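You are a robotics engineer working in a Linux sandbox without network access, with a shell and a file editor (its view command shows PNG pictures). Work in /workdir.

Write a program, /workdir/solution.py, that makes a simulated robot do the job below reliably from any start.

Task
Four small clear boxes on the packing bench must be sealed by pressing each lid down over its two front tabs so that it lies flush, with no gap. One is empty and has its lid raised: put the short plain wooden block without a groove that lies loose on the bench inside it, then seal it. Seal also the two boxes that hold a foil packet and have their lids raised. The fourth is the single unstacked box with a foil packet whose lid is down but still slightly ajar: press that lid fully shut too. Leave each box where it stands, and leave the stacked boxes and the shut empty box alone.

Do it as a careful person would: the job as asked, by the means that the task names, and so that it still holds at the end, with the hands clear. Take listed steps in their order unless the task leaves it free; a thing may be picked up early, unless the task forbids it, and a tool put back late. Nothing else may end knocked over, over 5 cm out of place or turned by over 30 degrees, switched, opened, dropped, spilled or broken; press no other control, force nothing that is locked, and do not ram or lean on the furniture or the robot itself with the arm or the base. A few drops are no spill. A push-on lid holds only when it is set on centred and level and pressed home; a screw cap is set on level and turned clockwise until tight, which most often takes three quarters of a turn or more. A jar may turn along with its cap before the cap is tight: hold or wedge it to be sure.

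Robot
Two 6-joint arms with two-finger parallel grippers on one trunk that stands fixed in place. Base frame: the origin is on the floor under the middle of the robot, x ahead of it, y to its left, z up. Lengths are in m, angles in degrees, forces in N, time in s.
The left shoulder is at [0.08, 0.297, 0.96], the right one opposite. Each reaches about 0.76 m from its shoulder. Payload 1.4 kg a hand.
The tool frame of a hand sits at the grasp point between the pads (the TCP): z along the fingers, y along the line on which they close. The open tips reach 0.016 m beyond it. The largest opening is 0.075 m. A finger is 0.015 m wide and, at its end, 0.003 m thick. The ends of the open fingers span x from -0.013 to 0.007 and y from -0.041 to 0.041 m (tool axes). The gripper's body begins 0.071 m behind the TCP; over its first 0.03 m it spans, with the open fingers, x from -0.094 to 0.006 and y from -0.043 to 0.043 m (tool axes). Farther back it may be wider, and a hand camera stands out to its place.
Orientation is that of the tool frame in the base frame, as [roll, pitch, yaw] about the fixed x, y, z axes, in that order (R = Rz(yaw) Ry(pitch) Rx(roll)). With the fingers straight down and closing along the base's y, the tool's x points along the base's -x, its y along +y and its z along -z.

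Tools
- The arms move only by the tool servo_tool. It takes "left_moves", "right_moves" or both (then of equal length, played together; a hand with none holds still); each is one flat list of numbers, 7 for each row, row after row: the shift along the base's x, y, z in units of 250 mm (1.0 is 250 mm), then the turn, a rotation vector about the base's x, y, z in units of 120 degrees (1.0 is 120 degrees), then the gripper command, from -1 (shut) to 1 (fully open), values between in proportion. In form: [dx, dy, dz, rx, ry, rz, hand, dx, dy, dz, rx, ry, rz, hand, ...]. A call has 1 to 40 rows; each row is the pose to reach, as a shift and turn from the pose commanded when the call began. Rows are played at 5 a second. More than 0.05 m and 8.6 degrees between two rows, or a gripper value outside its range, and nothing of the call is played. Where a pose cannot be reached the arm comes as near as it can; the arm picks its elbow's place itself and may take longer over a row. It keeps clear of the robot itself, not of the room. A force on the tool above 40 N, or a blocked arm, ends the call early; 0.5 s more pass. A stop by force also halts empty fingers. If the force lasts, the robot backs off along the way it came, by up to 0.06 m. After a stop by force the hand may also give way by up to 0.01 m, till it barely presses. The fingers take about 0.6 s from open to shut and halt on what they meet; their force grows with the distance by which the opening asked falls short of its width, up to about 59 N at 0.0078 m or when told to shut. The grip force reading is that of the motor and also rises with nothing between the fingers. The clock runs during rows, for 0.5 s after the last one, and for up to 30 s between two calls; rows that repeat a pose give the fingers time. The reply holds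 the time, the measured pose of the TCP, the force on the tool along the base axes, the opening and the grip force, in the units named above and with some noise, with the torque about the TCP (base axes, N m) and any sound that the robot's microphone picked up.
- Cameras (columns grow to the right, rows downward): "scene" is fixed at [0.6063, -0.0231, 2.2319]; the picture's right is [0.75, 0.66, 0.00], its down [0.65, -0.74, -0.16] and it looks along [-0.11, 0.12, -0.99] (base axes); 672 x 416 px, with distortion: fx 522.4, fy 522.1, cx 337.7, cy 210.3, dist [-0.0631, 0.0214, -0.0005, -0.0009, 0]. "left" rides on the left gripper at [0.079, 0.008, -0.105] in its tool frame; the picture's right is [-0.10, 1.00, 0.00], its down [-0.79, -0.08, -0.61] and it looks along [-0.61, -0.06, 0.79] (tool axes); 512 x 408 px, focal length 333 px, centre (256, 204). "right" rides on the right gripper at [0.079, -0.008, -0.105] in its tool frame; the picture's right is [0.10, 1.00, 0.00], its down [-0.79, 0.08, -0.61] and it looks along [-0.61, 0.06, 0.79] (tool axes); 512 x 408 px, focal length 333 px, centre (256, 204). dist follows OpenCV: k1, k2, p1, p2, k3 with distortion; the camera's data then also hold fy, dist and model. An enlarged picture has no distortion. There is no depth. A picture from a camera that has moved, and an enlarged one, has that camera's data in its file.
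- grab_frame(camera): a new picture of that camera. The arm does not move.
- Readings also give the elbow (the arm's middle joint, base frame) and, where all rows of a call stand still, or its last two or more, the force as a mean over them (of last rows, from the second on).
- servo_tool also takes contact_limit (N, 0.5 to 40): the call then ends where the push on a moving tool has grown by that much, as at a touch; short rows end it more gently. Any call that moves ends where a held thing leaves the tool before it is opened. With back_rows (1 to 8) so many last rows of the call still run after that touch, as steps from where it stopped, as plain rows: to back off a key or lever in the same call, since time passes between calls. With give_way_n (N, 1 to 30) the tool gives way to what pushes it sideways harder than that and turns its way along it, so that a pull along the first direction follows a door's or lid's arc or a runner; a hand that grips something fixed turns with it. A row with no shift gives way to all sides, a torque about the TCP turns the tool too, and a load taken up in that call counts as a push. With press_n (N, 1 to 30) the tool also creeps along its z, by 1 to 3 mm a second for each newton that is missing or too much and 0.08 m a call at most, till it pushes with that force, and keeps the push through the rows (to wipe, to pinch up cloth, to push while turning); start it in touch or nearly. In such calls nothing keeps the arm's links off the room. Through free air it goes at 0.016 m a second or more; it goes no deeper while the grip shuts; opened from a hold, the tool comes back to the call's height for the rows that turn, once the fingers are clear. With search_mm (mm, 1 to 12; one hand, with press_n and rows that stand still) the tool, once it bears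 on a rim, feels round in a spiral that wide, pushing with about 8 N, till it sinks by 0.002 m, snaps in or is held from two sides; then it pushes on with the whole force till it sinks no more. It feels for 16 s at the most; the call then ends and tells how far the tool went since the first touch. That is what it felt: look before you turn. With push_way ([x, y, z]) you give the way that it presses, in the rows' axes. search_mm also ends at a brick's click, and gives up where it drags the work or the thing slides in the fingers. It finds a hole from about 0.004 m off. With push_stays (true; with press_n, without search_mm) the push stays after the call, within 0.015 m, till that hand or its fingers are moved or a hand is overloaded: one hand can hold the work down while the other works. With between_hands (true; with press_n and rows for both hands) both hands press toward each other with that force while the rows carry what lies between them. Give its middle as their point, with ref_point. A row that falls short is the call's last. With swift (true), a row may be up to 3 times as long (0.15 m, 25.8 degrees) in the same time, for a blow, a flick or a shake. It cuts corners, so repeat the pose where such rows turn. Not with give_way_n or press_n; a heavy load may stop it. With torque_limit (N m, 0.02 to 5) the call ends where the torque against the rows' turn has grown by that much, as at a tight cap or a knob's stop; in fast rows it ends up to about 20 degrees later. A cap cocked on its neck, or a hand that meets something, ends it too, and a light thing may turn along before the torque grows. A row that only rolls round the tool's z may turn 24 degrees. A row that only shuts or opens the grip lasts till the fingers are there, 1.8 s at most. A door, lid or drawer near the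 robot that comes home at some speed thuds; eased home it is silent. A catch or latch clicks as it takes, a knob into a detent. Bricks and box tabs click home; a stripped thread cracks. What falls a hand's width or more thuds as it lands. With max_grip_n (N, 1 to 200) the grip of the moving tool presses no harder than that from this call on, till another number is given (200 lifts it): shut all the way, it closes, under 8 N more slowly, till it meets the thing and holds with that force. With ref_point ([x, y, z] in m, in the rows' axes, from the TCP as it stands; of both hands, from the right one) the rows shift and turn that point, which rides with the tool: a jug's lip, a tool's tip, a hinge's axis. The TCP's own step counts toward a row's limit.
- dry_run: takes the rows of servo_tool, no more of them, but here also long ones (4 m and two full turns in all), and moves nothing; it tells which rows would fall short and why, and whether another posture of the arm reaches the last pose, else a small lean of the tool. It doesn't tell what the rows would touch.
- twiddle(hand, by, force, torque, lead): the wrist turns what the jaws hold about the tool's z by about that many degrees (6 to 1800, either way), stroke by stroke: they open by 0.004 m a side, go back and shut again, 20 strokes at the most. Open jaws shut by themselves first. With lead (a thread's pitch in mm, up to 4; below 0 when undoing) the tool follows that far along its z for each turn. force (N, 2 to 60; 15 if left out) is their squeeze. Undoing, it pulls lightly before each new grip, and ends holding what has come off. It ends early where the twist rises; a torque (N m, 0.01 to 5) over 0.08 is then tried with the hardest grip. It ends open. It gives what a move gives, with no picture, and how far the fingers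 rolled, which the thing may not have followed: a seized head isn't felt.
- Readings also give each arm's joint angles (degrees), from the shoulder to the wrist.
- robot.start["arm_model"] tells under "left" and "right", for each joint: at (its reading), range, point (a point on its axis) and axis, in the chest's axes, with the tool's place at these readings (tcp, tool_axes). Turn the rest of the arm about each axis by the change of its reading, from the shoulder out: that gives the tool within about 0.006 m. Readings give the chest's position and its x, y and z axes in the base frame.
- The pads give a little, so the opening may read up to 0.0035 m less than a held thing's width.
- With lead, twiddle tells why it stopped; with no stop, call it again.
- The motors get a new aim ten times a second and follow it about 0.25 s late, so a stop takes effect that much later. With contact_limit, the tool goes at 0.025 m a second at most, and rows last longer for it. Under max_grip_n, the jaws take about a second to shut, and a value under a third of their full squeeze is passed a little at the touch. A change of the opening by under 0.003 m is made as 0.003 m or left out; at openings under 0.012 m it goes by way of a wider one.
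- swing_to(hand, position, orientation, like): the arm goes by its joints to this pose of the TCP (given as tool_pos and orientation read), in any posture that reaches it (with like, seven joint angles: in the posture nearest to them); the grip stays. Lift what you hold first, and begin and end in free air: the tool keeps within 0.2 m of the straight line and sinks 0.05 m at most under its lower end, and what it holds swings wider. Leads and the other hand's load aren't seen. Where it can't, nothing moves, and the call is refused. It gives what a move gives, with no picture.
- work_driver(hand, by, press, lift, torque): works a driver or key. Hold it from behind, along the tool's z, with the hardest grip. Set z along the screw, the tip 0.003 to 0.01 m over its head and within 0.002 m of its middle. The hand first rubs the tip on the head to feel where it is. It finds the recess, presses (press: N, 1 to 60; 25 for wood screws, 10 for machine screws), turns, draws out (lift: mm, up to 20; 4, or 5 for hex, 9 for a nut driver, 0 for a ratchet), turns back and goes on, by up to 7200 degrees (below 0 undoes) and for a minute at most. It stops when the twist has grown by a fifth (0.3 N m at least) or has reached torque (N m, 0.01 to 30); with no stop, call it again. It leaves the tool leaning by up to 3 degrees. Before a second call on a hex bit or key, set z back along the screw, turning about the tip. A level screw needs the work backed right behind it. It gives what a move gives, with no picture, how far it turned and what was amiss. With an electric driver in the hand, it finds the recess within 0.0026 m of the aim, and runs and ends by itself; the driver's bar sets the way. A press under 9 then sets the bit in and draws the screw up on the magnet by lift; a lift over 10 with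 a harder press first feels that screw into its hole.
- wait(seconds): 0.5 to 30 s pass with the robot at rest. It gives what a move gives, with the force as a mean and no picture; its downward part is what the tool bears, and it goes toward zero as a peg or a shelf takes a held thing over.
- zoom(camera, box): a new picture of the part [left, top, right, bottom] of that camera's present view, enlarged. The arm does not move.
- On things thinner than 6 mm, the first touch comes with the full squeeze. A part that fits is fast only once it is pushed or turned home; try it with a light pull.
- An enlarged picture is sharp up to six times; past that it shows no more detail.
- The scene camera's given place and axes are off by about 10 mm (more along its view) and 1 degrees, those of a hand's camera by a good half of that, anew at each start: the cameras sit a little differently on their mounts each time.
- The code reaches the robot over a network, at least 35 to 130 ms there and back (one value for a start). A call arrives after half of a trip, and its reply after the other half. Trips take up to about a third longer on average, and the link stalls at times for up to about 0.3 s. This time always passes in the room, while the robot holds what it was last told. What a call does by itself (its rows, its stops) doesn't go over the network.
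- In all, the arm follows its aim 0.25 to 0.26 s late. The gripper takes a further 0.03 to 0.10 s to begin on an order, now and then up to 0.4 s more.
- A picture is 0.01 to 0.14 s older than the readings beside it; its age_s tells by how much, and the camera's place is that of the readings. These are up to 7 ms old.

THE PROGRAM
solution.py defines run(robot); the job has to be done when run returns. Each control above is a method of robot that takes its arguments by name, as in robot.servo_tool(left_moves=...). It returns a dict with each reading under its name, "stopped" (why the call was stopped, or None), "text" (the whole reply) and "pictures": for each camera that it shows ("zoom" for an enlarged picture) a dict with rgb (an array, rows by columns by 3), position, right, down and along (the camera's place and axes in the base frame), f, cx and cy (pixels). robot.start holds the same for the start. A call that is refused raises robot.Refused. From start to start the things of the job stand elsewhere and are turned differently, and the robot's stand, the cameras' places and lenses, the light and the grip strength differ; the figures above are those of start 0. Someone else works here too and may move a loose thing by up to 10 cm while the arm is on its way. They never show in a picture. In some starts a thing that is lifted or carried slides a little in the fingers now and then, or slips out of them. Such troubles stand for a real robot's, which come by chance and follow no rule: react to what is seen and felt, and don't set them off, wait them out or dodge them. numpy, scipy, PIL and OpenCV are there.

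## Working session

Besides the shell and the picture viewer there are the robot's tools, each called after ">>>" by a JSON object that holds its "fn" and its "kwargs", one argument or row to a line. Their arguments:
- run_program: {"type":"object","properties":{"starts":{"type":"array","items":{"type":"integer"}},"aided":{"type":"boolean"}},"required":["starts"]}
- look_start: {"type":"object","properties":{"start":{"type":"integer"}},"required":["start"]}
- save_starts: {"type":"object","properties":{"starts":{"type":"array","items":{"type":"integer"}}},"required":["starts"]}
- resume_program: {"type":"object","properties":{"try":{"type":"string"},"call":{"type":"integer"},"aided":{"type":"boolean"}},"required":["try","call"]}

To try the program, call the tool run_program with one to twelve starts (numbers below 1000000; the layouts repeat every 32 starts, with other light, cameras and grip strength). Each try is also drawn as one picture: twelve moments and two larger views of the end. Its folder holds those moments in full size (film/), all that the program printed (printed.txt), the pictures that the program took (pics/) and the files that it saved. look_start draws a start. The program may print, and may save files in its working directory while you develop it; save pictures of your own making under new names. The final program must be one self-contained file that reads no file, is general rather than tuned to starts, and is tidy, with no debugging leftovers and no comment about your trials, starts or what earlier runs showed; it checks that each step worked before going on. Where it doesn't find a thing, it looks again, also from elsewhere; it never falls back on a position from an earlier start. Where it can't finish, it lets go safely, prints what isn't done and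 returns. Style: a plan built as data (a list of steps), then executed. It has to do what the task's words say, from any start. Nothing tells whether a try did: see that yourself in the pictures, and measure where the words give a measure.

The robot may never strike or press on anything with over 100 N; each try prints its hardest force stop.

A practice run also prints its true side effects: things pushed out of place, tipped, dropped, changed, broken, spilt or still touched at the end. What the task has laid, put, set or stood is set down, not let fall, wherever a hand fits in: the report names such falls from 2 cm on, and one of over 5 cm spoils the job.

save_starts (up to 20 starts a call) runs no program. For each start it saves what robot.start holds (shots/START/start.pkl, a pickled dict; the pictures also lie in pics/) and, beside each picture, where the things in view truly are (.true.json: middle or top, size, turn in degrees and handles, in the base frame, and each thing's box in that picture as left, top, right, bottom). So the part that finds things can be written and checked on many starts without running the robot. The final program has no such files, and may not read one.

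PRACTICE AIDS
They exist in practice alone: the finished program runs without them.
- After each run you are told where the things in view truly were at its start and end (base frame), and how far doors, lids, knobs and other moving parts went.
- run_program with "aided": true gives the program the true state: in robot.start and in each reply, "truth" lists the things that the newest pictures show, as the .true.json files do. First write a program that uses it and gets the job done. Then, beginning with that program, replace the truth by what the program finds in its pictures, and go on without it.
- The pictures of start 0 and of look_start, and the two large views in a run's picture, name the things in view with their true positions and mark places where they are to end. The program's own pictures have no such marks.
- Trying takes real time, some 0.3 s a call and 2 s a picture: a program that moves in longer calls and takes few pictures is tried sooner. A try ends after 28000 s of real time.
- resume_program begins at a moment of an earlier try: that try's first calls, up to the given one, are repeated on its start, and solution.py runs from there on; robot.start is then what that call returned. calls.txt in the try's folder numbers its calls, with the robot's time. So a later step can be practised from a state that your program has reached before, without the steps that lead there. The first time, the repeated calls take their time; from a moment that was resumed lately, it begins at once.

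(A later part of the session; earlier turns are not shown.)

```bash
cd /workdir && cat src/p3_arm.py src/p4_plan.py
```

```text
# ---------------------------------------------------------------- the arms

OPEN, SHUT = 0.075, 0.0                     # openings of the fingers
TIP = np.array([0.0, 0.0, 0.016])           # the fingertips in tool axes
SAFE_HEIGHT = BENCH + 0.175                 # above this a hand clears all that stands on the bench
JOINTS = [0, 1, 3, 4, 5, 6]                 # the joints that move, of the seven that are read
STIFFNESS = np.array([80.0, 80, 80, 10, 10, 10])                    # N m per radian
FRICTION = np.array([0, 0.7, 0.5, 0, 0, 0]) * DEG                   # lag before a joint bears a load
OVER_FINGERS = [106, 0, 406, 239]           # the part of a hand camera's picture that is enlarged
DECK = (np.array([0.06, 0, 0.85]), np.eye(3), [0.11, 0.43, 0.04])   # the plate that carries the arms


def hand_balls(opening):
    """Balls (x, y, z, radius in tool axes) that fill the fingers, the gripper's body and its camera."""
    balls = []
    for z, radius in ((0.014, 0.002), (0.002, 0.003), (-0.011, 0.004), (-0.024, 0.006),
                      (-0.04, 0.009), (-0.06, 0.012)):
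        for x, side in product(np.linspace(0.006 - radius, 0.8 * z - 0.018 + radius, 3), (-1, 1)):
            balls.append((x, side * (opening / 2 + radius), z, radius))
    balls += [(x, y, -0.086, 0.017) for x in (-0.079, -0.044, -0.009) for y in (-0.035, 0, 0.035)]
    balls += [(-0.044, 0, -0.125, 0.04), (-0.044, 0, -0.175, 0.055),
              (0.03, 0, -0.125, 0.012), (0.085, 0, -0.115, 0.025)]
    return np.array(balls)


def clearance(position, axes, balls, solids):
    """The least distance between balls that ride with the tool and the solids, for one pose or many."""
    centres = position[..., None, :] + balls[:, :3] @ axes.swapaxes(-1, -2)
    least = np.inf
    for middle, solid_axes, half in solids:
        if np.max(abs((position - middle) @ solid_axes) - half, axis=-1).min() > 0.2:
            continue
        beyond = abs((centres - middle) @ solid_axes) - half
        distance = np.linalg.norm(np.maximum(beyond, 0), axis=-1) + np.minimum(beyond.max(-1), 0)
        least = np.minimum(least, (distance - balls[:, 3]).min(-1))
    return least


def lowest(position, axes, opening=OPEN):
    """The height of the hand's lowest point."""
    balls = hand_balls(opening)
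    return position[..., 2] + (axes[..., 2, :] @ balls[:, :3].T - balls[:, 3]).min(-1)


def overhead(position, axes):
    """The same pose, raised as far as needed to clear everything on the bench."""
    return position + UP * max(0, SAFE_HEIGHT - lowest(position, axes)), axes


class Linkage:
    """Kinematics of an arm: a turntable, three parallel joints, a side bend and a roll."""

    def __init__(self, model, chest):
        self.home = np.radians(model["at"])[JOINTS]
        self.limits = np.radians(model["range"])[JOINTS]
        self.points = np.array(model["point"])[JOINTS] + chest
        self.ways = unit(np.array(model["axis"])[JOINTS])
        self.tcp = np.array(model["tcp"]) + chest
        self.tool = turn(turn_of(np.transpose(model["tool_axes"])))
        self.base, shoulder, elbow, wrist, bend, roll = self.points
        outward = unit(np.cross(self.ways[1], UP))
        knuckle = bend + self.ways[4] * ((roll - bend) @ self.ways[4])
        self.shoulder = np.array([(shoulder - self.base) @ outward, shoulder[2]])
        self.lengths = [np.hypot(link @ outward, link[2])
                        for link in np.diff([shoulder, elbow, wrist, knuckle], axis=0)]
        self.hand = self.tool.T @ (self.tcp - knuckle)
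        self.signs = np.sign([self.ways[0, 2], 1, 1, 1, self.ways[4] @ outward, self.ways[5] @ self.tool[:, 2]])
        self.zeros = np.zeros(6)
        self.zeros = self.home - self.inverse(self.tcp, self.tool)
        self.limits[2, 0] = self.zeros[2] + 8 * DEG         # the elbow is never quite stretched

    def forward(self, joints):
        position, axes = self.tcp, self.tool
        for point, rotation in zip(self.points[::-1], turn(self.ways * (joints - self.home)[:, None])[::-1]):
            position, axes = point + rotation @ (position - point), rotation @ axes
        return position, axes

    def inverse(self, position, axes):
        """The joint angles for one pose or many; the elbow is straight where it is out of reach."""
        upper, fore, last = self.lengths
        knuckle = position - axes @ self.hand
        dx, dy = np.moveaxis(knuckle - self.base, -1, 0)[:2]
        swing = np.arctan2(dy, dx)
        local = turn(-swing[..., None] * UP) @ axes
        pitch = np.arctan2(local[..., 0, 2], local[..., 2, 2]) % (2 * np.pi)
        side = np.arcsin(np.clip(local[..., 1, 2], -1, 1))
        roll = np.arctan2(local[..., 1, 0], local[..., 1, 1])
        out = np.hypot(dx, dy) - self.shoulder[0] - last * np.sin(pitch)
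        rise = knuckle[..., 2] - self.shoulder[1] - last * np.cos(pitch)
        elbow = np.arccos(np.clip((out ** 2 + rise ** 2 - upper ** 2 - fore ** 2) / (2 * upper * fore), -1, 1))
        lift = np.arctan2(out, rise) - np.arctan2(fore * np.sin(elbow), upper + fore * np.cos(elbow))
        return self.zeros + self.signs * np.stack([swing, lift, elbow, pitch - lift - elbow, side, roll], -1)

    def jacobian(self, joints, point):
        """How a point that rides with the tool shifts (three rows) and turns (three rows) with each joint."""
        position, axes = self.forward(joints)
        columns = []
        for nudge in 1e-4 * np.eye(6):
            moved, turned = self.forward(joints + nudge)
            rotation = turned @ axes.T
            columns.append(np.r_[moved + rotation @ (point - position) - point, turn_of(rotation)] / 1e-4)
        return np.transpose(columns)


class HandCamera:
    """A hand's camera; where it really sits on its mount is read off the open fingers."""

    # A finger's edge as the camera sees it, in tool axes: up the outside and down the pad.
    FINGER = np.array([[6.5, 53.5, -34], [6.5, 44.6, -11.4], [6.5, 40.3, 14.5], [6.5, 39.0, 16],
                       [5.6, 37.5, 16], [-4.3, 37.5, 16], [-24, 37.5, -8.5]]) / 1000

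    def __init__(self, picture, position, axes):
        self.mount = View(picture)
        self.mount.position = axes.T @ (self.mount.position - position)
        self.mount.axes = axes.T @ self.mount.axes
        self.shift = np.zeros(3)
        self.brightness = 0

    def calibrate(self, rgb):
        self.brightness = self.brightness + np.log(np.float32(rgb).mean(2) + 40)
        brightness = cv2.GaussianBlur(self.brightness, (0, 0), 1.0)
        edge = np.concatenate([np.linspace(a, b, 2 + int(np.linalg.norm(b - a) / 0.002), endpoint=False)
                               for a, b in zip(self.FINGER, self.FINGER[1:])])

        def contrast(shifts):
            total = 0
            for side in (-1, 1):
                pixels = self.mount.project(edge * [1, side, 1] - shifts[:, None])
                outward = unit(np.gradient(pixels, axis=1))[..., ::-1] * [-side, side]
                outside, inside = (cv2.remap(brightness, np.float32(pixels + gap * outward), None, cv2.INTER_LINEAR)
                                   for gap in (2, -2))
                total = total + (outside - inside).mean(1)
            return total

        self.shift = maximise(contrast, self.shift, [0.005] * 3, 600, 10)[1]


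class Arm:
    """One arm.  Its poses are true ones: what it has learnt of its joints' errors is allowed for."""

    def __init__(self, robot, side):
        self.robot, self.side = robot, side
        self.linkage = Linkage(robot.start["arm_model"][side], robot.start["chest position"])
        self.clicks = 0
        self.read(robot.start)
        self.ordered, self.ordered_pose, self.opening = self.joints, self.reading, OPEN
        self.camera = HandCamera(robot.start["pictures"][side], *self.reading)
        self.errors = np.zeros(9)           # of the six joints' zeros and of the arm's place
        spread = np.r_[np.array([1.2, 0.7, 2, 2, 2, 2]) * DEG, 0.015, 0.015, 0.005]
        true_at_home = np.eye(9)
        true_at_home[6:, :6] = -self.linkage.jacobian(self.joints, self.reading[0])[:3]
        self.doubt = true_at_home @ np.diag(spread ** 2) @ true_at_home.T
        self.place = None                   # "parked", or the box that it has just looked at

    def read(self, reply):
        angles = reply[f"{self.side}_orientation"]
        self.reading = (np.array(reply[f"{self.side}_tool_pos"]),
                        Rotation.from_euler("xyz", angles, degrees=True).as_matrix())
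        self.joints = np.radians(reply[f"{self.side}_joint angles"])[JOINTS]
        self.width = reply[f"{self.side}_width"]
        self.clicks += "click" in str(reply.get("heard"))

    def pose(self, joints=None):
        position, axes = self.linkage.forward((self.joints if joints is None else joints) + self.errors[:6])
        return position + self.errors[6:], axes

    def tip(self):
        position, axes = self.pose()
        return position + axes @ TIP

    def holds_block(self):
        return self.opening == SHUT and 0.016 < self.width < 0.03

    def solve(self, position, axes):
        return self.linkage.inverse(position - self.errors[6:], axes) - self.errors[:6]

    def margin(self, position, axes):
        """How far the joints stay from their limits; negative where a pose is out of reach."""
        joints, (low, high) = self.solve(position, axes), self.linkage.limits.T
        truly_bent = joints[..., 2] + self.errors[2] - low[2]
        return np.minimum(np.minimum(joints - low, high - joints).min(-1), truly_bent)

    def knuckle(self, position, axes):
        """Where the wrist bends aside, and the normal of the arm's plane through that point."""
        knuckle = position - axes @ self.linkage.hand
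        return knuckle, unit(np.cross(UP, knuckle - self.errors[6:] - self.linkage.base))

    def room(self, position, axes, balls, solids):
        """The clearance of the hand and of the wrist's motor, which stands out beside it."""
        knuckle, normal = self.knuckle(position, axes)
        motor = knuckle + 0.06 * unit(np.cross(axes[..., 2], normal))
        return np.minimum(clearance(position, axes, balls, solids),
                          clearance(motor, axes, np.array([[0, 0, 0, 0.047]]), solids))

    def aim(self, position, axes):
        """The joint angles for a pose; the hand is tilted outward where it does not reach otherwise."""
        tilts = np.arange(0, 60) * DEG
        tilted = turn(tilts[:, None] * unit(np.cross(position - self.linkage.base, UP))) @ axes
        ease = np.minimum(self.margin(position, tilted), 1.5 * DEG) - 0.05 * tilts
        return self.solve(position, tilted[ease.argmax()])

    def leverage(self, point):
        """How a point that rides with the tool moves with each of the arm's errors."""
        return np.c_[self.linkage.jacobian(self.joints + self.errors[:6], point - self.errors[6:]), np.eye(6, 3)]

    def uncertainty(self, point, noise):
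        """How far off the place and turn of a thing may seem when seen from the present pose."""
        leverage = self.leverage(point)
        return np.sqrt(np.diag(leverage @ self.doubt @ leverage.T) + noise ** 2)

    def learn(self, point, discrepancy, noise):
        """Kalman update from a thing that seems to lie off by discrepancy; gives the part now explained."""
        leverage = self.leverage(point)
        gain = self.doubt @ leverage.T @ np.linalg.inv(leverage @ self.doubt @ leverage.T + np.diag(noise ** 2))
        self.errors = self.errors - gain @ discrepancy
        self.doubt = self.doubt - gain @ leverage @ self.doubt
        return leverage @ gain @ discrepancy

    def look(self, sharp=False):
        """A picture of the hand's camera, with the place and axes that the camera truly has."""
        view = View(self.robot.grab_frame(camera=self.side)["pictures"][self.side])
        mount = self.camera.mount
        if self.width > OPEN - 0.001:
            self.camera.calibrate(view.rgb)
        if sharp:
            view.paste(View(self.robot.zoom(camera=self.side, box=OVER_FINGERS)["pictures"]["zoom"]))
        axes = turn(turn_of(view.axes @ mount.axes.T))
        settled = view.position - axes @ mount.position, axes
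        self.joints = self.joints + wrap(self.linkage.inverse(*settled) - self.linkage.inverse(*self.reading))
        self.reading = settled
        position, axes = self.pose()
        view.position, view.axes = position + axes @ (mount.position + self.camera.shift), axes @ mount.axes
        return view

    def follow(self, waypoints, speed=0.2, opening=None, pause=0):
        """Go through the given joint angles; raises Trouble where the robot cuts the move short."""
        self.opening = self.opening if opening is None else opening
        self.place = None
        low, high = self.linkage.limits.T
        waypoints = np.clip(waypoints, low + 0.5 * DEG, high - 0.5 * DEG)
        path = []
        for start, end in zip([self.ordered, *waypoints], waypoints):
            poses = [self.linkage.forward(joints) for joints in np.linspace(start, end, 5)]
            shift, angle = 4 * np.max([apart(*pair) for pair in zip(poses, poses[1:])], axis=0)
            path += list(np.linspace(start, end, int(max(5 * shift / speed, angle / (7.5 * DEG))) + 2)[1:])
        path += path[-1:] * pause
        for first in range(0, len(path), 40):
            moves = []
            for joints in path[first:first + 40]:
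                position, axes = self.linkage.forward(joints)
                moves += [*(position - self.ordered_pose[0]) / 0.25,
                          *turn_of(axes @ self.ordered_pose[1].T) / (120 * DEG), 2 * self.opening / OPEN - 1]
            reply = self.robot.servo_tool(**{f"{self.side}_moves": [float(value) for value in moves]})
            self.read(reply)
            if reply["stopped"] or "out of reach" in reply["text"]:
                self.give_up(reply["stopped"] or "out of reach")
            self.ordered, self.ordered_pose = joints, (position, axes)

    def give_up(self, reason):
        """After a move that was cut short, the next one counts from where the arm has got to."""
        self.ordered, self.ordered_pose = self.joints, self.reading
        raise Trouble(f"the {self.side} arm did not finish its move ({reason})")

    def straight(self, *corners):
        """Poses along straight lines between the given ones; the hand turns as suits its joints."""
        poses = []
        for start, end in zip(corners, corners[1:]):
            first, last = self.aim(*start), self.aim(*end)
            count = 1 + int(max(apart(start, end)[0] / 0.018, abs(last - first).max() / (5 * DEG)))
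            poses += [(start[0] + share * (end[0] - start[0]), self.pose(first + share * (last - first))[1])
                      for share in np.arange(1, count + 1) / count]
        return poses

    def glide(self, *poses, speed=0.1, opening=None):
        """Go in straight lines through the given poses."""
        self.follow([self.aim(*pose) for pose in self.straight(self.pose(self.ordered), *poses)], speed, opening)

    def edge_to(self, position, axes):
        """A short move that makes up for the lag of the joints, as it was at the end of the last one."""
        lag = np.clip(self.ordered - self.joints, -2.5 * DEG, 2.5 * DEG)
        self.follow([self.aim(position, axes) + lag], 0.05, pause=1)

    def grip(self, opening):
        self.follow([self.ordered], opening=opening, pause=3)

    def rise(self):
        pose = self.pose(self.ordered)
        if lowest(*pose) < SAFE_HEIGHT - 0.01:
            self.glide(overhead(*pose), speed=0.2)

    def travel(self, position, axes, opening):
        """Go up, then across by the joints, to the safe height over a pose."""
        self.rise()
        first, last = self.ordered, self.aim(*overhead(position, axes))
        shares = np.linspace(0, 1, 2 + int(abs(last - first).max() / (12 * DEG)))[1:]
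        self.follow([self.aim(*overhead(*self.pose(first + share * (last - first)))) for share in shares],
                    opening=opening, pause=2)
        if np.any(apart(self.ordered_pose, self.reading) > np.array([0.025, 4 * DEG])):
            self.give_up("it came to rest elsewhere")

    def park(self):
        """Fold the arm away to its own side, out of the overhead camera's view of the bench."""
        if self.place != "parked":
            swing = turn(UP * np.sign(self.linkage.base[1]) * 85 * DEG)
            self.travel(self.linkage.base + swing @ [0.24, 0, 0.14], swing @ turn([0, 160 * DEG, 0]), OPEN)
            self.place = "parked"


# ---------------------------------------------------------------- choosing poses

IMPOSSIBLE = 1000.0                         # the cost of a pose that is out of reach
AROUND_BLOCK, OFF_BLOCK = 0.048, 0.036      # openings to take the block and to let it go
SWEEP_RADIUS = 0.084                        # from the hinge to where a raised lid is pushed over
AHEAD_OF_FINGERS = [0, -0.27, 1]            # the middle of a hand camera's free view, in its axes
CARRY_HEIGHT = BENCH + 0.058                # of the block's middle


@dataclass
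class Choice:
    cost: float
    position: np.ndarray
    axes: np.ndarray
    detail: object = None

    def pose(self, shift=0.0):
        if self.cost >= IMPOSSIBLE:
            raise Trouble("it is out of reach")
        return self.position + shift, self.axes


def cheapest(costs, positions, axes, details=None):
    best = int(np.argmin(costs))
    return Choice(costs[best], positions[best], axes[best], None if details is None else details[best])


def options(*values):
    """All combinations of the values, as one array for each."""
    return np.array(list(product(*values)), float).T


def pointing(arm, target, tilt, lean, roll):
    """Tool axes that point down, tilted away from the arm's base, leant aside and rolled (degrees)."""
    angles = np.column_stack([180 - tilt, lean, roll])
    return turn(UP * bearing(target - arm.linkage.base)) @ Rotation.from_euler("YXZ", angles, degrees=True).as_matrix()


def strain(arm, position, axes, opening, solids):
    """The cost of coming near a joint's limit, the bench or a solid."""
    margin = arm.margin(position, axes)
    gap = np.minimum(arm.room(position, axes, hand_balls(opening), solids),
                     lowest(position, axes, opening) - BENCH + 0.009)
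    return (np.square(np.clip(6 - margin / DEG, 0, 6) / 3) + IMPOSSIBLE * (margin < 0)
            + np.square(np.maximum(0.012 - gap, 0) / 0.005))


def effort(arm, position, axes):
    return np.linalg.norm(arm.solve(position, axes) - arm.joints, axis=-1) / (150 * DEG)


def choose_lookout(arm, box, used=(), distance=0.25):
    """A pose from which the hand's camera sees a box steeply from the front, and not along a used way."""
    tilt, lean, roll = options(range(-15, 75, 5), range(-45, 46, 15), range(-110, 111, 10))
    axes, mount = pointing(arm, box.middle, tilt, lean, roll), arm.camera.mount
    ways = axes @ unit(mount.axes @ AHEAD_OF_FINGERS)
    position = box.middle - axes @ mount.position
    distance = np.maximum((SAFE_HEIGHT - lowest(position, axes)) / np.maximum(-ways[:, 2], 0.1), distance)
    position = position - distance[:, None] * ways
    cost = np.arccos(ways @ box.axes @ unit([0.45, 0, -1])) / (20 * DEG) + distance / 0.06
    cost += strain(arm, position, axes, OPEN, [DECK]) + effort(arm, position, axes)
    cost += sum(5 * (ways @ way > np.cos(15 * DEG)) for way in used)
    return cheapest(cost, position, axes, ways)


def choose_sweep(arm, box, solids):
    """A pose with the shut fingertips behind a raised lid; the detail is their place along the hinge."""
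    choices = []
    tilt, lean, roll = options(range(-10, 65, 5), range(-30, 31, 15), range(-105, 106, 15))
    axes = pointing(arm, box.middle, tilt, lean, roll)
    for sideways, gap in product((-0.045, 0, 0.045), (0.018, 0.028, 0.04)):
        behind, *on_the_way = (box.on_lid(angle, SWEEP_RADIUS, sideways, above) - axes @ TIP
                               for angle, above in ((box.lid, gap), (50 * DEG, 0), (15 * DEG, 0)))
        cost = np.hypot(tilt, lean) / 30 + abs(sideways) / 0.04 + gap / 0.02 + effort(arm, behind, axes)
        cost += strain(arm, behind - 0.004 * box.axes[:, 0], axes, SHUT, solids + box.cover())
        cost += sum(strain(arm, position, axes, SHUT, solids + box.body()) for position in on_the_way)
        choices.append(cheapest(cost, behind, axes, [sideways] * len(cost)))
    return min(choices, key=lambda choice: choice.cost)


def choose_press(arm, box, radius, solids):
    """A steep pose with the shut fingertips on the lid, at about the given distance from the hinge.

    The fingertips are kept near the arm's own plane, so that the push does not work the box sideways.
    """
    tilt, lean, roll, sideways, nearer = options(range(0, 84, 2), range(-15, 16, 3), range(-105, 106, 15),
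                                                 (-0.02, 0, 0.02), (0, 0.006))
    axes = pointing(arm, box.middle, tilt, lean, roll)
    spot = box.on_lid(box.lid, radius) + np.column_stack([-nearer, sideways]) @ box.axes[:, :2].T
    position = spot - axes @ TIP
    knuckle, normal = arm.knuckle(position, axes)
    off_plane = np.sum(normal * (spot - knuckle), axis=1)
    cost = tilt / 15 + abs(lean) / 20 + abs(sideways) / 0.04 + nearer / 0.004 + effort(arm, position, axes)
    cost += 1.5 * (1 - abs(axes[:, :, 0] @ box.axes[:, 1])) + abs(off_plane) * tilt
    cost += strain(arm, position - 0.003 * UP, axes, SHUT, [])
    few = np.argsort(cost)[:2000]
    cost = cost[few] + strain(arm, position[few] - 0.003 * UP, axes[few], SHUT, solids + box.body())
    return cheapest(cost, position[few], axes[few])


def choose_laying(arm, box, held, solids, most_turn=np.pi):
    """The pose that lays the held block (given in tool axes) on a box's floor, leaning away from the lid."""
    end, lean, skew, back = options((-90, 90), range(10, 55, 5), range(-20, 21, 10), (-0.014, -0.007, 0, 0.007, 0.014))
    lying = box.axes @ Rotation.from_euler("ZYZ", np.column_stack([skew, -lean, end]), degrees=True).as_matrix()
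    corners = CORNERS @ lying.swapaxes(1, 2) @ box.axes
    middle = box.points(np.column_stack([back, 0 * back, 0.004 - RIM - corners[..., 2].min(1)]))
    axes = lying @ held.axes.T
    position = middle - axes @ held.middle
    solids = solids + box.walls() + box.cover()
    room = HINGE - 0.008 - abs(back) - corners[..., 0].max(1)
    cost = lean / 30 + abs(skew) / 20 + np.square(np.maximum(0.018 - room, 0) / 0.005)
    cost += strain(arm, position, axes, OFF_BLOCK, solids) + strain(arm, position + 0.04 * UP, axes, OFF_BLOCK, solids)
    cost += IMPOSSIBLE * (np.linalg.norm(turn_of(axes @ arm.pose()[1].T), axis=1) > most_turn)
    return cheapest(cost + 0.5 * effort(arm, position, axes), position, axes)


def carrying(held, position, axes):
    """The same pose, raised till the held block just clears a rim."""
    return position + UP * (CARRY_HEIGHT - (position + axes @ held.middle)[2]), axes


def choose_route(arm, box, held, start, goal, solids):
    """The corners of a way for the held block into a box: straight, round its front, or else over the top."""
    start, goal, inward = carrying(held, *start), carrying(held, *goal), box.axes[:, 0]
    routes = [(0, [start, goal])]
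    for ahead in (0.04, 0.08):
        front = goal[0] - ahead * inward, goal[1]
        corner = start[0] + inward * ((front[0] - start[0]) @ inward), start[1]
        routes += [(1, [start, front, goal]), (2, [start, corner, front, goal]),
                   (12, [start, overhead(*start), overhead(*front), front, goal])]
    block = [[*held.middle + along * held.axes[:, 0], 0.016] for along in np.linspace(-0.036, 0.036, 5)]
    balls = np.r_[hand_balls(BLOCK[1]), block]

    def tightness(corners):
        positions, axes = map(np.array, zip(*arm.straight(*corners)))
        gaps = arm.room(positions, axes, balls, solids + box.walls() + box.cover())
        return np.square(np.maximum(0.015 - gaps, 0) / 0.008).sum()

    return min(routes, key=lambda route: route[0] + tightness(route[1]))[1]


def backing_off(axes):
    """The way back from a grasp that keeps the block in the hand camera's view."""
    return axes @ [0.3, 0, -1]


def choose_grasp(arm, block, box, solids):
    """A grasp across the block that also suits laying it in the box; the detail is the block in tool axes."""
    choices = []
    end, lean = options((0, 180), (-30, -15, 0, 15, 30))
    lying = block.axes @ Rotation.from_euler("ZX", np.column_stack([end, lean]), degrees=True).as_matrix()
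    for pitch, along in product(np.arange(-40, 41, 10) * DEG, (-0.018, 0, 0.018)):
        in_hand = turn([0, np.pi - pitch, 0]).T
        held = Block(TIP - in_hand @ [along, 0, 0.005 * (1 + abs(np.sin(pitch))) - BLOCK[2] / 2], in_hand)
        axes = lying @ in_hand.T
        position = block.middle - axes @ held.middle + UP * 0.012 * abs(np.sin(lean * DEG))[:, None]
        hover = position + 0.05 * backing_off(axes)
        around = solids + box.walls() + box.cover()
        cost = abs(pitch) / (25 * DEG) + abs(along) / 0.015 + abs(lean) / 10 + effort(arm, position, axes)
        cost += strain(arm, position, axes, AROUND_BLOCK, around) + choose_laying(arm, box, held, solids).cost
        cost += strain(arm, position + 0.04 * UP, axes, BLOCK[1], around)
        cost += sum(strain(arm, hover + rise * UP, axes, OPEN, around) for rise in (0, 0.05))
        choices.append(cheapest(cost, position, axes, [held] * len(cost)))
    return min(choices, key=lambda choice: choice.cost)
```

```bash
cd /workdir && cat src/p5_job.py
```

```text
# ---------------------------------------------------------------- the steps

EMPTY, FIRST, SECOND, FOURTH = "the empty box", "the first open box", "the second open box", "the ajar box"
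KINDS = {EMPTY: (True, False), FIRST: (True, True), SECOND: (True, True), FOURTH: (False, True)}    # raised, foil
ATTEMPTS = 5
PRESS_FORCES = (13, 18, 23, 28, 33)         # N
WRIST_LAG = 22.5 * DEG                      # with a wrist much farther behind, the robot ends the push
PRESS_RADII = (0.074, 0.079)                # from the hinge; nearer to the front edge, a push would tip the box
SEEING_NOISE = np.r_[0.008, 0.008, 0.004, np.array([0.7, 0.7, 1.0]) * DEG]


class Job:
    """The two arms, what is known about the things on the bench, and the steps that act on them."""

    def __init__(self, robot):
        self.robot = robot
        self.arms = [Arm(robot, side) for side in ("left", "right")]
        self.boxes, self.block = {}, None

    def solids(self, but):
        others = [box for box in self.boxes.values() if box is not but]
        return [DECK] + [solid for box in others for solid in box.body() + box.cover()]

    def distance(self, points):
        """The level distance from the nearer arm's base."""
        return np.min([np.linalg.norm((points - arm.linkage.base)[..., :2], axis=-1) for arm in self.arms], axis=0)

    def take_arm(self, choose):
        """The arm whose choice is the cheaper one, with the other arm out of its way."""
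        costs = [choose(arm).cost + 0.3 * (arm.place == "parked") for arm in self.arms]
        if min(costs) >= IMPOSSIBLE:
            raise Trouble("it is out of reach")
        arm, other = self.arms[::1 if costs[0] <= costs[1] else -1]
        other.park()
        return arm

    def clear_hands(self):
        for arm in self.arms:
            arm.park()

    # Finding things

    def overhead_pictures(self, extra_tiles):
        """Enlarged pieces of the overhead picture that cover all that the arms can reach."""
        self.clear_hands()
        scene = View(self.robot.start["pictures"]["scene"])
        near, far, right, left = AREA
        places = grid((far - near) / 2, (left - right) / 2, BENCH, 0.03) + [(far + near) / 2, (left + right) / 2, 0]
        places = places[self.distance(places) < 0.95]
        count = int(np.ceil(np.median((places - scene.position) @ scene.axes[:, 2]) / scene.focal / 0.0013))
        whole = np.array(scene.rgb.shape[1::-1])
        tile = whole / (count + extra_tiles)
        cells, hits = np.unique(scene.project(places) // tile, axis=0, return_counts=True)
        for corner in cells[hits > 3] * tile:
            if np.all(corner >= 0) and np.all(corner < whole - 1):
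                limits = np.clip([corner - [6, 4], corner + tile + [6, 4]], 0, whole).astype(int)
                yield View(self.robot.zoom(camera="scene", box=limits.ravel().tolist())["pictures"]["zoom"])

    def views_from_above(self):
        """One view after another: the overhead camera's, a sharper one of it, then the hand cameras'."""
        for extra_tiles in (0, 1):
            yield downward_view(list(self.overhead_pictures(extra_tiles)))
        for arm in self.arms:
            self.clear_hands()
            inward = -np.sign(arm.linkage.base[1])
            for reach, swing in ((0.33, -25), (0.33, 15), (0.33, 55), (0.62, 25), (0.62, 0), (0.62, -25)):
                yaw = inward * swing * DEG
                place = Box(arm.linkage.base * [1, 1, 0] + BENCH * UP + reach * heading(yaw), yaw, AJAR)
                arm.travel(*choose_lookout(arm, place, distance=0.36).pose(), OPEN)
                yield downward_view([arm.look(sharp=True)])

    def note_boxes(self, view):
        """Follow the known boxes to where a view shows them, name the new ones, and give all that were seen."""
        seen = []
        for found in find_boxes(view):
            found.middle = view.on_level(view.project(found.middle), BENCH + RIM)
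            if found.score > 0.55 and crowding(view, found) < 0.12 and self.distance(found.middle) < 0.85:
                seen.append(found)
        pairs = [(np.linalg.norm((box.middle - found.middle)[:2]), box, found)
                 for box in self.boxes.values() for found in seen]
        noted = []
        for gap, box, found in sorted(pairs, key=lambda pair: pair[0]):
            if gap < 0.125 and found in seen and box not in noted:
                box.middle, box.yaw = found.middle, box.yaw + wrap(found.yaw - box.yaw, np.pi)
                seen.remove(found)
                noted.append(box)
        for found, name in product(seen, KINDS):
            if name not in self.boxes and found not in noted and (found.raised, found.foil) == KINDS[name]:
                self.boxes[name] = found
                noted.append(found)
        return noted

    def search(self, names, block=False):
        """Look from above till the named boxes, and the block if it is asked for, have been seen."""
        missing, self.block = list(names), None
        for view in self.views_from_above():
            noted = self.note_boxes(view)
            missing = [name for name in missing if self.boxes.get(name) not in noted]
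            blocks = [found for found in find_blocks(view) if found.misfit < 0.003 and self.distance(found.middle) < 0.72]
            self.block = self.block or min(blocks, key=lambda found: found.misfit, default=None)
            if not missing and (self.block or not block):
                return

    def inspect(self, arm, box):
        """Measure a box with the hand's camera; its being level on the bench also calibrates the arm."""
        used = []
        for _ in range(3):
            lookout = choose_lookout(arm, box, used)
            used.append(lookout.detail)
            arm.travel(*lookout.pose(), OPEN)
            view = arm.look(sharp=True)
            doubt = arm.uncertainty(box.middle, SEEING_NOISE)
            for guess in (box, replace(box, lid=AJAR if box.raised else UPRIGHT)):
                match, pose = fit_box(view, guess, doubt)
                if match > 0.16 and covered(view, Box(pose[:3], *pose[5:])) != guess.raised:
                    discrepancy = pose[:6] - np.r_[box.middle[:2], BENCH + RIM, 0, 0, box.yaw]
                    noise = np.where(abs(discrepancy) > 3 * doubt, 10, 1) * SEEING_NOISE
                    pose[:6] -= arm.learn(pose[:3], discrepancy, noise)
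                    box.middle, box.yaw, box.lid = pose[:3], pose[5], pose[6]
                    arm.place = box
                    return view
        raise Trouble("the hand's camera does not show the box")

    @staticmethod
    def confirm(view, box):
        """A last look from close by, in case the box has been moved meanwhile."""
        if not box.rechecked and not still_there(view, box):
            box.rechecked = True
            raise Trouble("the box does not seem to be where it was")

    def sight_block(self, arm):
        """Take a new picture of the block; tells whether the whole of it was seen."""
        blocks = [block for block in find_blocks(arm.look())
                  if block.misfit < 0.012 and np.linalg.norm(block.middle - self.block.middle) < 0.15]
        if not blocks:
            raise Trouble("the block is not where it was")
        self.block = min(blocks, key=lambda block: block.misfit)
        return self.block.misfit < 0.002

    @staticmethod
    def sight_held(arm, view, held):
        """Where the block now sits in the fingers, in tool axes."""
        if not arm.holds_block():
            raise Trouble("the block is not in the fingers")
        position, axes = arm.pose()
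        block = refit_block(view, Block(position + axes @ held.middle, axes @ held.axes),
                            [0.02, 0.002, 0.01], [1e-6, 20 * DEG, 1e-6])
        return Block((block.middle - position) @ axes, axes.T @ block.axes, block.misfit) if block else held

    # Moving the block

    def reach_around(self, arm, position, axes):
        """Lower the open fingers round the block; tells whether it then lies between them."""
        arm.glide((position + 0.035 * backing_off(axes), axes), opening=AROUND_BLOCK)
        for way_back in (0.024, 0.01, 0.0):
            arm.edge_to(position + way_back * backing_off(axes), axes)
        block = refit_block(arm.look(), self.block, [0.015, 0.015, 0.005], [1e-6, 1e-6, 10 * DEG])
        return block is not None and np.linalg.norm((block.middle - self.block.middle)[:2]) < 0.012

    def pick_block(self, arm, box):
        """Close in on the block, with a new picture from afar and one from near by, and grip it."""
        near = False
        for _ in range(10):
            grasp = choose_grasp(arm, self.block, box, self.solids(box))
            hover = grasp.pose((0.05 if near else 0.15) * backing_off(grasp.axes))
            aside = np.linalg.norm((hover[0] - arm.pose()[0])[:2])
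            if not near or aside > 0.04 or apart(hover, arm.pose())[1] > 30 * DEG:
                arm.travel(*hover, OPEN)
            if near:
                arm.glide(hover, opening=OPEN)
            before = self.block
            whole = self.sight_block(arm)
            if not (whole and near and np.linalg.norm(self.block.middle - before.middle) < 0.015):
                near = whole
                continue
            twist = turn(UP * wrap(bearing(self.block.axes[:, 0]) - bearing(before.axes[:, 0]), np.pi))
            if self.reach_around(arm, self.block.middle + twist @ (grasp.position - before.middle), twist @ grasp.axes):
                arm.grip(SHUT)
                if arm.holds_block():
                    return self.sight_held(arm, arm.look(), grasp.detail)
                arm.grip(AROUND_BLOCK)
            arm.glide(hover)
            near = False
        raise Trouble("the block could not be gripped")

    def lay_block(self, arm, box, held):
        """Carry the block low to the box, in under the lid and down onto its floor."""
        solids = self.solids(box)
        arm.glide(carrying(held, *arm.pose()))
        held = self.sight_held(arm, arm.look(), held)
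        arm.glide(*choose_route(arm, box, held, arm.pose(), choose_laying(arm, box, held, solids).pose(), solids))
        view = arm.look()
        self.confirm(view, box)
        held = self.sight_held(arm, view, held)
        laying = choose_laying(arm, box, held, solids, 45 * DEG)
        self.set_down(arm, *laying.pose())
        arm.glide(laying.pose(0.04 * UP - 0.08 * laying.axes[:, 2] - 0.02 * box.axes[:, 0]))

    @staticmethod
    def set_down(arm, position, axes):
        for height in (0.028, 0.012, 0.0):
            arm.edge_to(position + height * UP, axes)
        arm.grip(OFF_BLOCK)
        arm.glide((position + 0.02 * UP - 0.05 * axes[:, 2], axes))

    def put_block_in(self, box):
        def inside(view):
            return any(block.misfit < 0.004 and lies_in(block, box) for block in find_blocks(view))

        if self.block:
            arm = self.take_arm(lambda arm: choose_grasp(arm, self.block, box, self.solids(box)))
        else:
            arm = self.take_arm(lambda arm: choose_lookout(arm, box))
        if inside(self.inspect(arm, box)):
            return
        if not (self.block and box.raised):
            raise Trouble("the block was not found" if box.raised else "the lid is down")
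        held = self.pick_block(arm, box)
        origin = arm.pose()
        try:
            self.lay_block(arm, box, held)
        finally:
            if arm.holds_block():
                arm.glide(*choose_route(arm, box, held, origin, arm.pose(), self.solids(box))[::-1])
                self.set_down(arm, *origin)
        if not inside(self.inspect(arm, box)):
            raise Trouble("the block is not seen in the box")

    # Shutting a lid

    def pressing_arm(self, box):
        return self.take_arm(lambda arm: choose_press(arm, replace(box, lid=AJAR), PRESS_RADII[0], self.solids(box)))

    def lower_lid(self, box):
        """Push the raised lid over from behind and follow it down."""
        arm = self.take_arm(lambda arm: choose_sweep(arm, box, self.solids(box)))
        if arm.place is not box:
            self.inspect(arm, box)
        if box.raised:
            sweep, clicks = choose_sweep(arm, box, self.solids(box)), arm.clicks
            arm.travel(*sweep.pose(), SHUT)
            arm.glide(sweep.pose(0.045 * UP))
            self.confirm(arm.look(), box)
            for height in (0.03, 0.0):
                arm.edge_to(*sweep.pose(height * UP))
            arm.glide(*[(box.on_lid(angle, SWEEP_RADIUS, sweep.detail, 0.003) - sweep.axes @ TIP, sweep.axes)
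                        for angle in np.linspace(box.lid, 15 * DEG, 8)], speed=0.05)
            box.lid, box.clicked = AJAR, arm.clicks > clicks
        self.inspect(self.pressing_arm(box), box)
        if box.raised:
            raise Trouble("the lid is still raised")

    @staticmethod
    def bear_down(arm, clicks, wrist_lag):
        """Wind up the joints' springs for short pushes straight down, ever harder till something clicks."""
        touch = arm.tip()
        give = -arm.leverage(touch)[2, :6] / STIFFNESS      # radians for each newton
        rest = arm.joints + FRICTION * np.sign(give)
        try:
            for force in np.unique(np.minimum(PRESS_FORCES, wrist_lag / abs(give).max())):
                if arm.clicks == clicks and np.linalg.norm((arm.tip() - touch)[:2]) < 0.012:
                    arm.follow([rest + share * force * give for share in (0.5, 0.8, 1, 1, 1, 0)], 0.235)
        except Trouble as trouble:
            print(trouble)

    def press_lid(self, box):
        """Set the shut fingertips on the lid and press till its tabs click."""
        arm = self.pressing_arm(box)
        if arm.place is not box:
            self.inspect(arm, box)
        if box.raised:
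            self.lower_lid(box)
            raise Trouble("the lid had to be lowered first")
        press, clicks = choose_press(arm, box, PRESS_RADII[box.presses % 2], self.solids(box)), arm.clicks
        arm.travel(*press.pose(), SHUT)
        arm.glide(press.pose(0.035 * UP))
        self.confirm(arm.look(), box)
        for height in (0.02, 0.007, -0.003):
            arm.edge_to(*press.pose(height * UP))
        self.bear_down(arm, clicks, WRIST_LAG * (1.35 if box.presses else 1.0))
        box.presses += 1
        box.clicked |= arm.clicks > clicks
        position, axes = arm.pose()
        arm.glide((position + 0.04 * UP, axes))
        if not box.clicked:
            raise Trouble("the tabs did not click")


# ---------------------------------------------------------------- the plan

@dataclass
class Step:
    what: str
    box: str
    action: object
    needs_block: bool = False

    def __str__(self):
        return f"{self.what} {self.box}"


def make_plan():
    plan = [Step("put the block into", EMPTY, Job.put_block_in, needs_block=True)]
    for box in (EMPTY, FIRST, SECOND):
        plan += [Step("lower the lid of", box, Job.lower_lid), Step("press home the lid of", box, Job.press_lid)]
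    return plan + [Step("press home the lid of", FOURTH, Job.press_lid)]


def persist(robot, what, action):
    """Try an action, which is told the number of the attempt, till it works."""
    for attempt in range(ATTEMPTS):
        try:
            action(attempt)
            print("done:", what)
            return True
        except (Trouble, robot.Refused) as trouble:
            print(f"could not {what}: {trouble}")
    return False


def carry_out(job, step, attempt):
    if step.box not in job.boxes:
        raise Trouble("it was not found")
    if attempt:
        job.search([], step.needs_block)
    step.action(job, job.boxes[step.box])


def run(robot):
    job = Job(robot)
    persist(robot, "look over the bench", lambda _: job.search(KINDS, block=True))
    undone = []
    for step in make_plan():
        blocked = any(earlier.box == step.box for earlier in undone)
        if blocked or not persist(robot, step, partial(carry_out, job, step)):
            undone.append(step)
    persist(robot, "clear the hands", lambda _: job.clear_hands())
    for step in undone:
        print("NOT DONE:", step)
```

```bash
cd /workdir && cat dev/harness.py dev/sum.sh dev/lib.py dev/ed.py dev/t_plan.py dev/t_blk.py; ls dev data | head -120
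```

```text
# ======== DEV HARNESS
import pickle, time, traceback
np.set_printoptions(precision=3,suppress=True,linewidth=250)
_N=dict(A='top box of the fourth front stack from the left li',B='top box of the third front stack from the left lid',C='single packed box lid',E='reserve clear box lid',K='highest block of the red basin')
_STOP=0; _C=[]; _TT={}; _D=[]; _LOG=open('log.txt','w'); _S={}; _T=[0]
def log(*a): print('%5.1f'%_T[0],*a,file=_LOG,flush=True)
def mm(v): return np.round(np.asarray(v)*1000).astype(int)
def dg(v): return np.round(np.asarray(v)/DEG,1)
def tx(k):
    t=_TT.get(_N[k])
    if not t: return None
    back=np.cross(unit(t['axis']),UP); return np.r_[np.array(t['pivot'])-.052*back,0,0,bearing(back),np.radians(t['now'])]
def nm(box):
    c=[k for k in 'ABCE' if tx(k) is not None and np.linalg.norm((tx(k)[:3]-box.middle)[:2])<.1]; return c[0] if c else '?'
class _R:
    def __init__(s,r): s.r=r; s.start=r.start; s.Refused=r.Refused; s.keep(r.start)
    def keep(s,o):
        _T[0]=o.get('t',_T[0]); _S['last']=o
        for t in o.get('truth',[]):
            k=t['name']+('#top' if 'top' in t else ''); old=_TT.get(k); f='pivot' if 'pivot' in t else 'centre'
            if k in _N.values():
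                ref=_S.setdefault('ref'+k,t[f]); _S.setdefault('first'+k,t)
                if np.linalg.norm(np.array(ref)-t[f])>.0025: log('   MOVED',[a for a in _N if _N[a]==k][0],mm(np.array(t[f])-ref),'z',t[f][2]); _S['ref'+k]=t[f]
            if old and 'now' in t and k in _N.values() and abs(t['now']-old['now'])>.6: log('   LID',[a for a in _N if _N[a]==k][0],old['now'],'->',t['now'])
            _TT[k]=t
        if o.get('heard') or o.get('stopped'): log('   HEARD',o.get('heard'),'STOP',o.get('stopped'))
    def __getattr__(s,n):
        def f(**kw):
            t0=time.time(); o=getattr(s.r,n)(**kw); s.keep(o)
            _C.append((n,kw,{k:v for k,v in o.items() if k not in('pictures','truth')},time.time()-t0))
            ex=[l for l in o.get('text','').split('\n') if l.strip() and 'joints allow' not in l and not l.startswith(('t:','left_','right_','chest','heard','stops so','stopped in'))]
            if ex and n=='servo_tool': log('   TEXT',' | '.join(ex)[:400])
            if _STOP and o.get('t',0)>_STOP: raise KeyboardInterrupt
            return o
        return f
def _pic(v): return dict(rgb=cv2.imencode('.png',v.rgb)[1],position=v.position,right=v.axes[:,0],down=v.axes[:,1],along=v.axes[:,2],f=v.focal,cx=v.centre[0]+.5,cy=v.centre[1]+.5)
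def _wrap(owner,name,after):
    f=owner[name] if isinstance(owner,dict) else getattr(owner,name)
    def g(*a,**k):
        o=f(*a,**k); after(o,*a,**k); return o
    if isinstance(owner,dict): owner[name]=g
    else: setattr(owner,name,staticmethod(g) if isinstance(owner.__dict__[name],staticmethod) else g)
def _fit(o,view,box,doubt):
    k=nm(box); _D.append(dict(tag='look'+k,pic=_pic(view),box=dict(vars(box)),doubt=doubt,x=o[1].copy(),sc=o[0],true=None if k=='?' else tx(k)))
    fb=Box(o[1][:3],o[1][5],0); ring=grid(.045,.069,0); ring=ring[(abs(ring[:,0])>.036)|(abs(ring[:,1])>.06)]
    log('fit',k,'tint %.3f'%np.median(view.sample(view.tint,fb.points(ring))),'%.2f'%o[0],'d',mm(o[1][:3]-box.middle),dg(o[1][3:6]-[0,0,box.yaw]),'lid',dg(o[1][6]),'dist %.2f'%np.linalg.norm(view.position-box.middle),'dep %.0f'%(np.arcsin(unit(view.position-box.middle)[2])/DEG))
_wrap(globals(),'fit_box',_fit)
def _ins(o,job,arm,box,*a,**kw):
    k=nm(box); log('  insp',arm.side,'err',None if k=='?' else (mm(box.middle-tx(k)[:3]),float(dg(wrap(box.yaw-tx(k)[5]))),float(dg(tx(k)[6]))),'dq',dg(arm.errors[:6]),mm(arm.errors[6:]),'mount',mm(arm.camera.shift))
_wrap(Job,'inspect',_ins)
def _fb(o,view):
    t=_TT.get(_N['K']); _D.append(dict(tag='top' if view.rgb.shape[1]>1000 else 'blocks',pic=_pic(view),true=t,TT=dict(_TT)))
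    log('blocks',[(mm(b.middle-(t['centre'] if t else 0)).tolist(),float(dg(wrap(bearing(b.axes[:,0])-(t['yaw']*DEG if t else 0),np.pi))),round(float(b.misfit)*1000,1)) for b in o])
_wrap(globals(),'find_blocks',_fb)
_wrap(globals(),'find_boxes',lambda o,v:[log('box',nm(b),b.middle,dg(wrap(b.yaw)),dg(b.lid),'%.2f'%b.score,b.foil,'%.2f'%crowding(v,b)) for b in o[:7]])
_wrap(Job,'sight_held',lambda o,arm,view,held:log('held',mm(o.middle),'change',mm(o.middle-held.middle),dg(turn_of(o.axes@held.axes.T)),'misfit %.1f'%(o.misfit*1000),'w',arm.width))
_wrap(Arm,'edge_to',lambda o,a,p,R:log('  edge',a.side,p,'off',mm(a.pose()[0]-p),dg(turn_of(a.pose()[1]@R.T)),'tilt %.0f'%(np.arccos(min(1,-R[2,2]))/DEG),'lag',dg(a.ordered-a.joints),'F',_S['last'].get(a.side+'_force')))
def _fol(o,a,w,speed=.2,*x,**k):
    if speed==.235: log('  push tip',mm(a.tip()),'q',dg(a.joints),'lag',dg(a.ordered-a.joints),'F',_S['last'].get(a.side+'_force'),[float(dg(tx(k)[6])) for k in 'EBAC' if tx(k) is not None])
_wrap(Arm,'follow',_fol)
_wrap(Job,'confirm',lambda o,view,box:_D.append(dict(tag='close'+nm(box),pic=_pic(view),box=dict(vars(box)),true=tx(nm(box)) if nm(box)!='?' else None)))
_wrap(globals(),'refit_block',lambda o,view,b,*a:(_D.append(dict(tag='refit',pic=_pic(view),block=dict(vars(b)),args=a)),log('refit',o and (mm(o.middle-b.middle),round(o.misfit*1000,2)))))
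_run=run; _print=print
def run(robot):
    t=time.time(); c=time.process_time()
    def pr(*a,**k):
        if 'file' in k: return _print(*a,**k)
        log('>>',*a)
        if a[0]!='done:': _print(*a)
    globals()['print']=pr
    try: _run(_R(robot))
    except BaseException: _print(traceback.format_exc()[-700:])
    _print('END',{k:(float(dg(tx(k)[6])),int(1000*np.linalg.norm(np.array(_TT[_N[k]]['pivot'])-_S['first'+_N[k]]['pivot']))) for k in 'EBAC' if tx(k) is not None})
    pickle.dump(dict(D=_D,TT=_TT,C=_C),open('data.pkl','wb')); _print('real %.0f cpu %.0f'%(time.time()-t,time.process_time()-c))
#!/bin/sh
# summary of run $1
cd /workdir; for d in runs/$1_start*; do s=${d##*start}; cp $d/data.pkl data/r$1_$s.pkl; echo "== $s"; grep "TEXT\|MOVED [A-E]\|STOP s\|could not\|NOT DONE\|refit None" $d/log.txt | cut -c1-170; grep "MOVED K" $d/log.txt | awk '{printf "%s:%s ",$1,$NF}'; echo; grep " fit " $d/log.txt | awk '{printf "%s %s(%s) ",$3,$6,$5}'; echo;  grep LID $d/log.txt | awk '{printf "%s:%s ",$3,$NF}'; echo "pushes $(grep -c push $d/log.txt)"; done
import glob,sys
sys.path.insert(0,'/workdir/dev')
for f in sorted(glob.glob('/workdir/src/p*.py')): exec(compile(open(f).read(),f,'exec'))
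from ds import *
np.set_printoptions(precision=3,suppress=True,linewidth=200)
def true_x(d,k):
    t=d['TT'][NAMES[k]]; back=np.cross(unit(t['axis']),UP)
    return np.r_[np.array(t['pivot'])-.052*back,0,0,np.arctan2(back[1],back[0]),np.radians(t['now'])]
def draw(v,x,im=None,sc=1,O=None,col=(255,0,0)):
    if im is None: im=cv2.resize(v.rgb,None,fx=sc,fy=sc,interpolation=cv2.INTER_CUBIC)
    O=O or FILLED_OUTLINE
    for p,l in zip((v.project(O.at(x[None])[0][0])+.5)*sc-.5,O.on_lid): cv2.circle(im,tuple(np.round(p).astype(int).tolist()),1 if sc>1 else 0,(0,160,255) if l else col,-1)
    return im
def top0(tiles,res=.0012):
    pos=np.array(tiles[0]['position']); x0,x1,y0,y1=.08,1.1,-.7,.8
    w,h=int((y1-y0)/res),int((x1-x0)/res)
    v=View(dict(rgb=np.zeros((h,w,3),np.uint8),position=pos,right=[0,-1,0],down=[-1,0,0],along=[0,0,-1],f=(pos[2]-.787)/res,cx=(y1-pos[1])/res,cy=(x1-pos[0])/res))
    for t in tiles: cv2.warpPerspective(t['rgb'],v.matrix()@np.linalg.inv(View(t).matrix()),(w,h),v.rgb,cv2.INTER_LINEAR,cv2.BORDER_TRANSPARENT)
    return v
def loadr(n):
    d=pickle.load(open(f'/workdir/data/r{n}.pkl','rb'))
    for e in d['D']: e['pic']['rgb']=cv2.imdecode(e['pic']['rgb'],1)
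    return d
def sub(f,pairs):
    s=open(f).read()
    for a,b in pairs:
        if isinstance(a,tuple):
            i=s.index(a[0]); j=s.index(a[1],i) if a[1] else len(s); s=s[:i]+b+s[j:]
        else:
            assert s.count(a)==1,(a,s.count(a)); s=s.replace(a,b)
    open(f,'w').write(s)
import sys,time,os; sys.path.insert(0,'/workdir/dev'); sys.path.insert(0,'/workdir'); os.chdir('/workdir')
from lib import *
from tab2 import things
from t_fit import Stub
def world(s):
    d=dict(TT=things(s)); B={}
    for k in 'EABC': x=true_x(d,k); B[k]=Box(x[:3],x[5],x[6])
    t=d['TT'][NAMES['K']]; return B,Block(np.array(t['centre']),turn(UP*t['yaw']*DEG))
def sol(B,k): return [DECK]+[x for j,b in B.items() if j!=k for x in b.body()+b.cover()]
def tl(c): return np.arccos(-c.axes[2,2].clip(-1,1))/DEG
if __name__=='__main__':
  for s in range(32):
    r=Stub(s); arms=[Arm(r,k) for k in ('left','right')]; B,K=world(s); t=time.time(); E=B['E']
    a,g=min(((a,choose_grasp(a,K,E,sol(B,'E'))) for a in arms),key=lambda x:x[1].cost); a.joints=a.solve(g.position,g.axes); l=choose_laying(a,E,g.detail,sol(B,'E'))
    rt=choose_route(a,E,g.detail,g.pose(),l.pose(),sol(B,'E')); P,R=map(np.array,zip(*a.straight(*rt)))
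    o='%2d %s gr c%.1f t%.0f g%.0f rt%d g%.0f turn%.0f lay c%.1f t%.0f g%.0f'%(s,a.side[0],g.cost,tl(g),1000*a.room(g.position,g.axes,hand_balls(AROUND_BLOCK),sol(B,'')),len(rt),1000*a.room(P,R,hand_balls(.025),sol(B,'')).min(),apart(g.pose(),l.pose())[1]/DEG,l.cost,tl(l),1000*a.room(l.position,l.axes,hand_balls(OFF_BLOCK),sol(B,'E')+E.walls()+E.cover()))
    S=dict(deck=[DECK],Ew=E.walls(),El=E.cover(),Bb=B['B'].body(),Bl=B['B'].cover()); W=lambda p,R,op:min(S,key=lambda k:np.min(a.room(p,R,hand_balls(op),S[k])))
    o+=' '+' '.join([W(g.position,g.axes,AROUND_BLOCK),W(P,R,.025),W(l.position,l.axes,OFF_BLOCK)])
    for k in 'EABC'*(len(sys.argv)>1):
        o+=' |'+k
        if k!='C':
            a,c=min(((a,choose_sweep(a,B[k],sol(B,k))) for a in arms),key=lambda x:x[1].cost); o+=' %s c%.0f t%.0f'%(a.side[0],c.cost,tl(c)); B[k].lid=3.8*DEG
        a,c=min(((a,choose_press(a,B[k],.074,sol(B,k))) for a in arms),key=lambda x:x[1].cost); o+=' p%s%.0f'%(a.side[0],tl(c))
    print(o,flush=True)
exec(open('/workdir/dev/lib.py').read())
import time,re
for n in sys.argv[1:]:
    d=loadr(n); o=n.ljust(8); t=time.time()
    for e in d['D']:
        if e['tag']=='refit':
            v=View(e['pic']); b0=Block(**e['block']); a=e['args'] if e['args'][0][1]>.01 else ([0.02, 0.002, 0.01], [1e-6, 20 * DEG, 1e-6]); b=refit_block(v,b0,*a)
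            o+=' | R'+(' None' if not b else ' z%.0f p%.0f a%.0f m%.1f'%(b.middle[2]*1000,np.arcsin(b.axes[2,0])/DEG,1000*(b.middle-b0.middle)@b0.axes[:,0],b.misfit*1000))
        elif e['tag']=='blocks' or e is get(d,'top')[0]:
            if not e['true']: continue
            B=[b for b in find_blocks(View(e['pic'])) if np.linalg.norm(b.middle[:2])<.8]
            for b in B: o+=' | %s %s m%.1f'%(e['tag'][0],','.join('%.0f'%x for x in (b.middle-e['true']['centre'])*1000),b.misfit*1000)
    print(o,'%.0fs'%(time.time()-t))
data:
d0.pkl
d15.pkl
d21.pkl
d22.pkl
d3.pkl
d35.pkl
d46.pkl
d54.pkl
d9.pkl
r006
r007
r012_22.pkl
r012_4.pkl
r013_4.pkl
r014_22.pkl
r014_25.pkl
r014_3.pkl
r014_9.pkl
r015_3.pkl
r015_9.pkl
r016_12.pkl
r016_31.pkl
r016_67.pkl
r016_86.pkl
r017_118.pkl
r017_32.pkl
r017_53.pkl
r017_57.pkl
r017_62.pkl
r017_63.pkl

dev:
cal.py
cal2.py
core0.py
ds.py
e1.py
e2.py
e3.py
e4.py
e5.py
ed.py
harness.py
kcal.py
kfit.py
lib.py
mont.py
sum.sh
t_a.py
t_blk.py
t_conf.py
t_d2.py
t_down.py
t_down2.py
t_drift.py
t_fit.py
t_fit2.py
t_fk.py
t_ik.py
t_lid.py
t_plan.py
t_reach.py
t_ref.py
t_sur.py
t_wood.py
t_wood2.py
tomo.py
vis0.py
```

```bash
cd /workdir; nproc; ls; ls shots | tr '\n' ' '
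```

```text
2
__pycache__
build.sh
data
dev
pics
runs
shots
solution.py
src
start0
tab.py
tab2.py
0 1 10 11 12 13 14 15 16 17 18 19 2 20 21 22 23 24 25 26 27 28 29 3 30 31 4 5 6 7 8 9 
```

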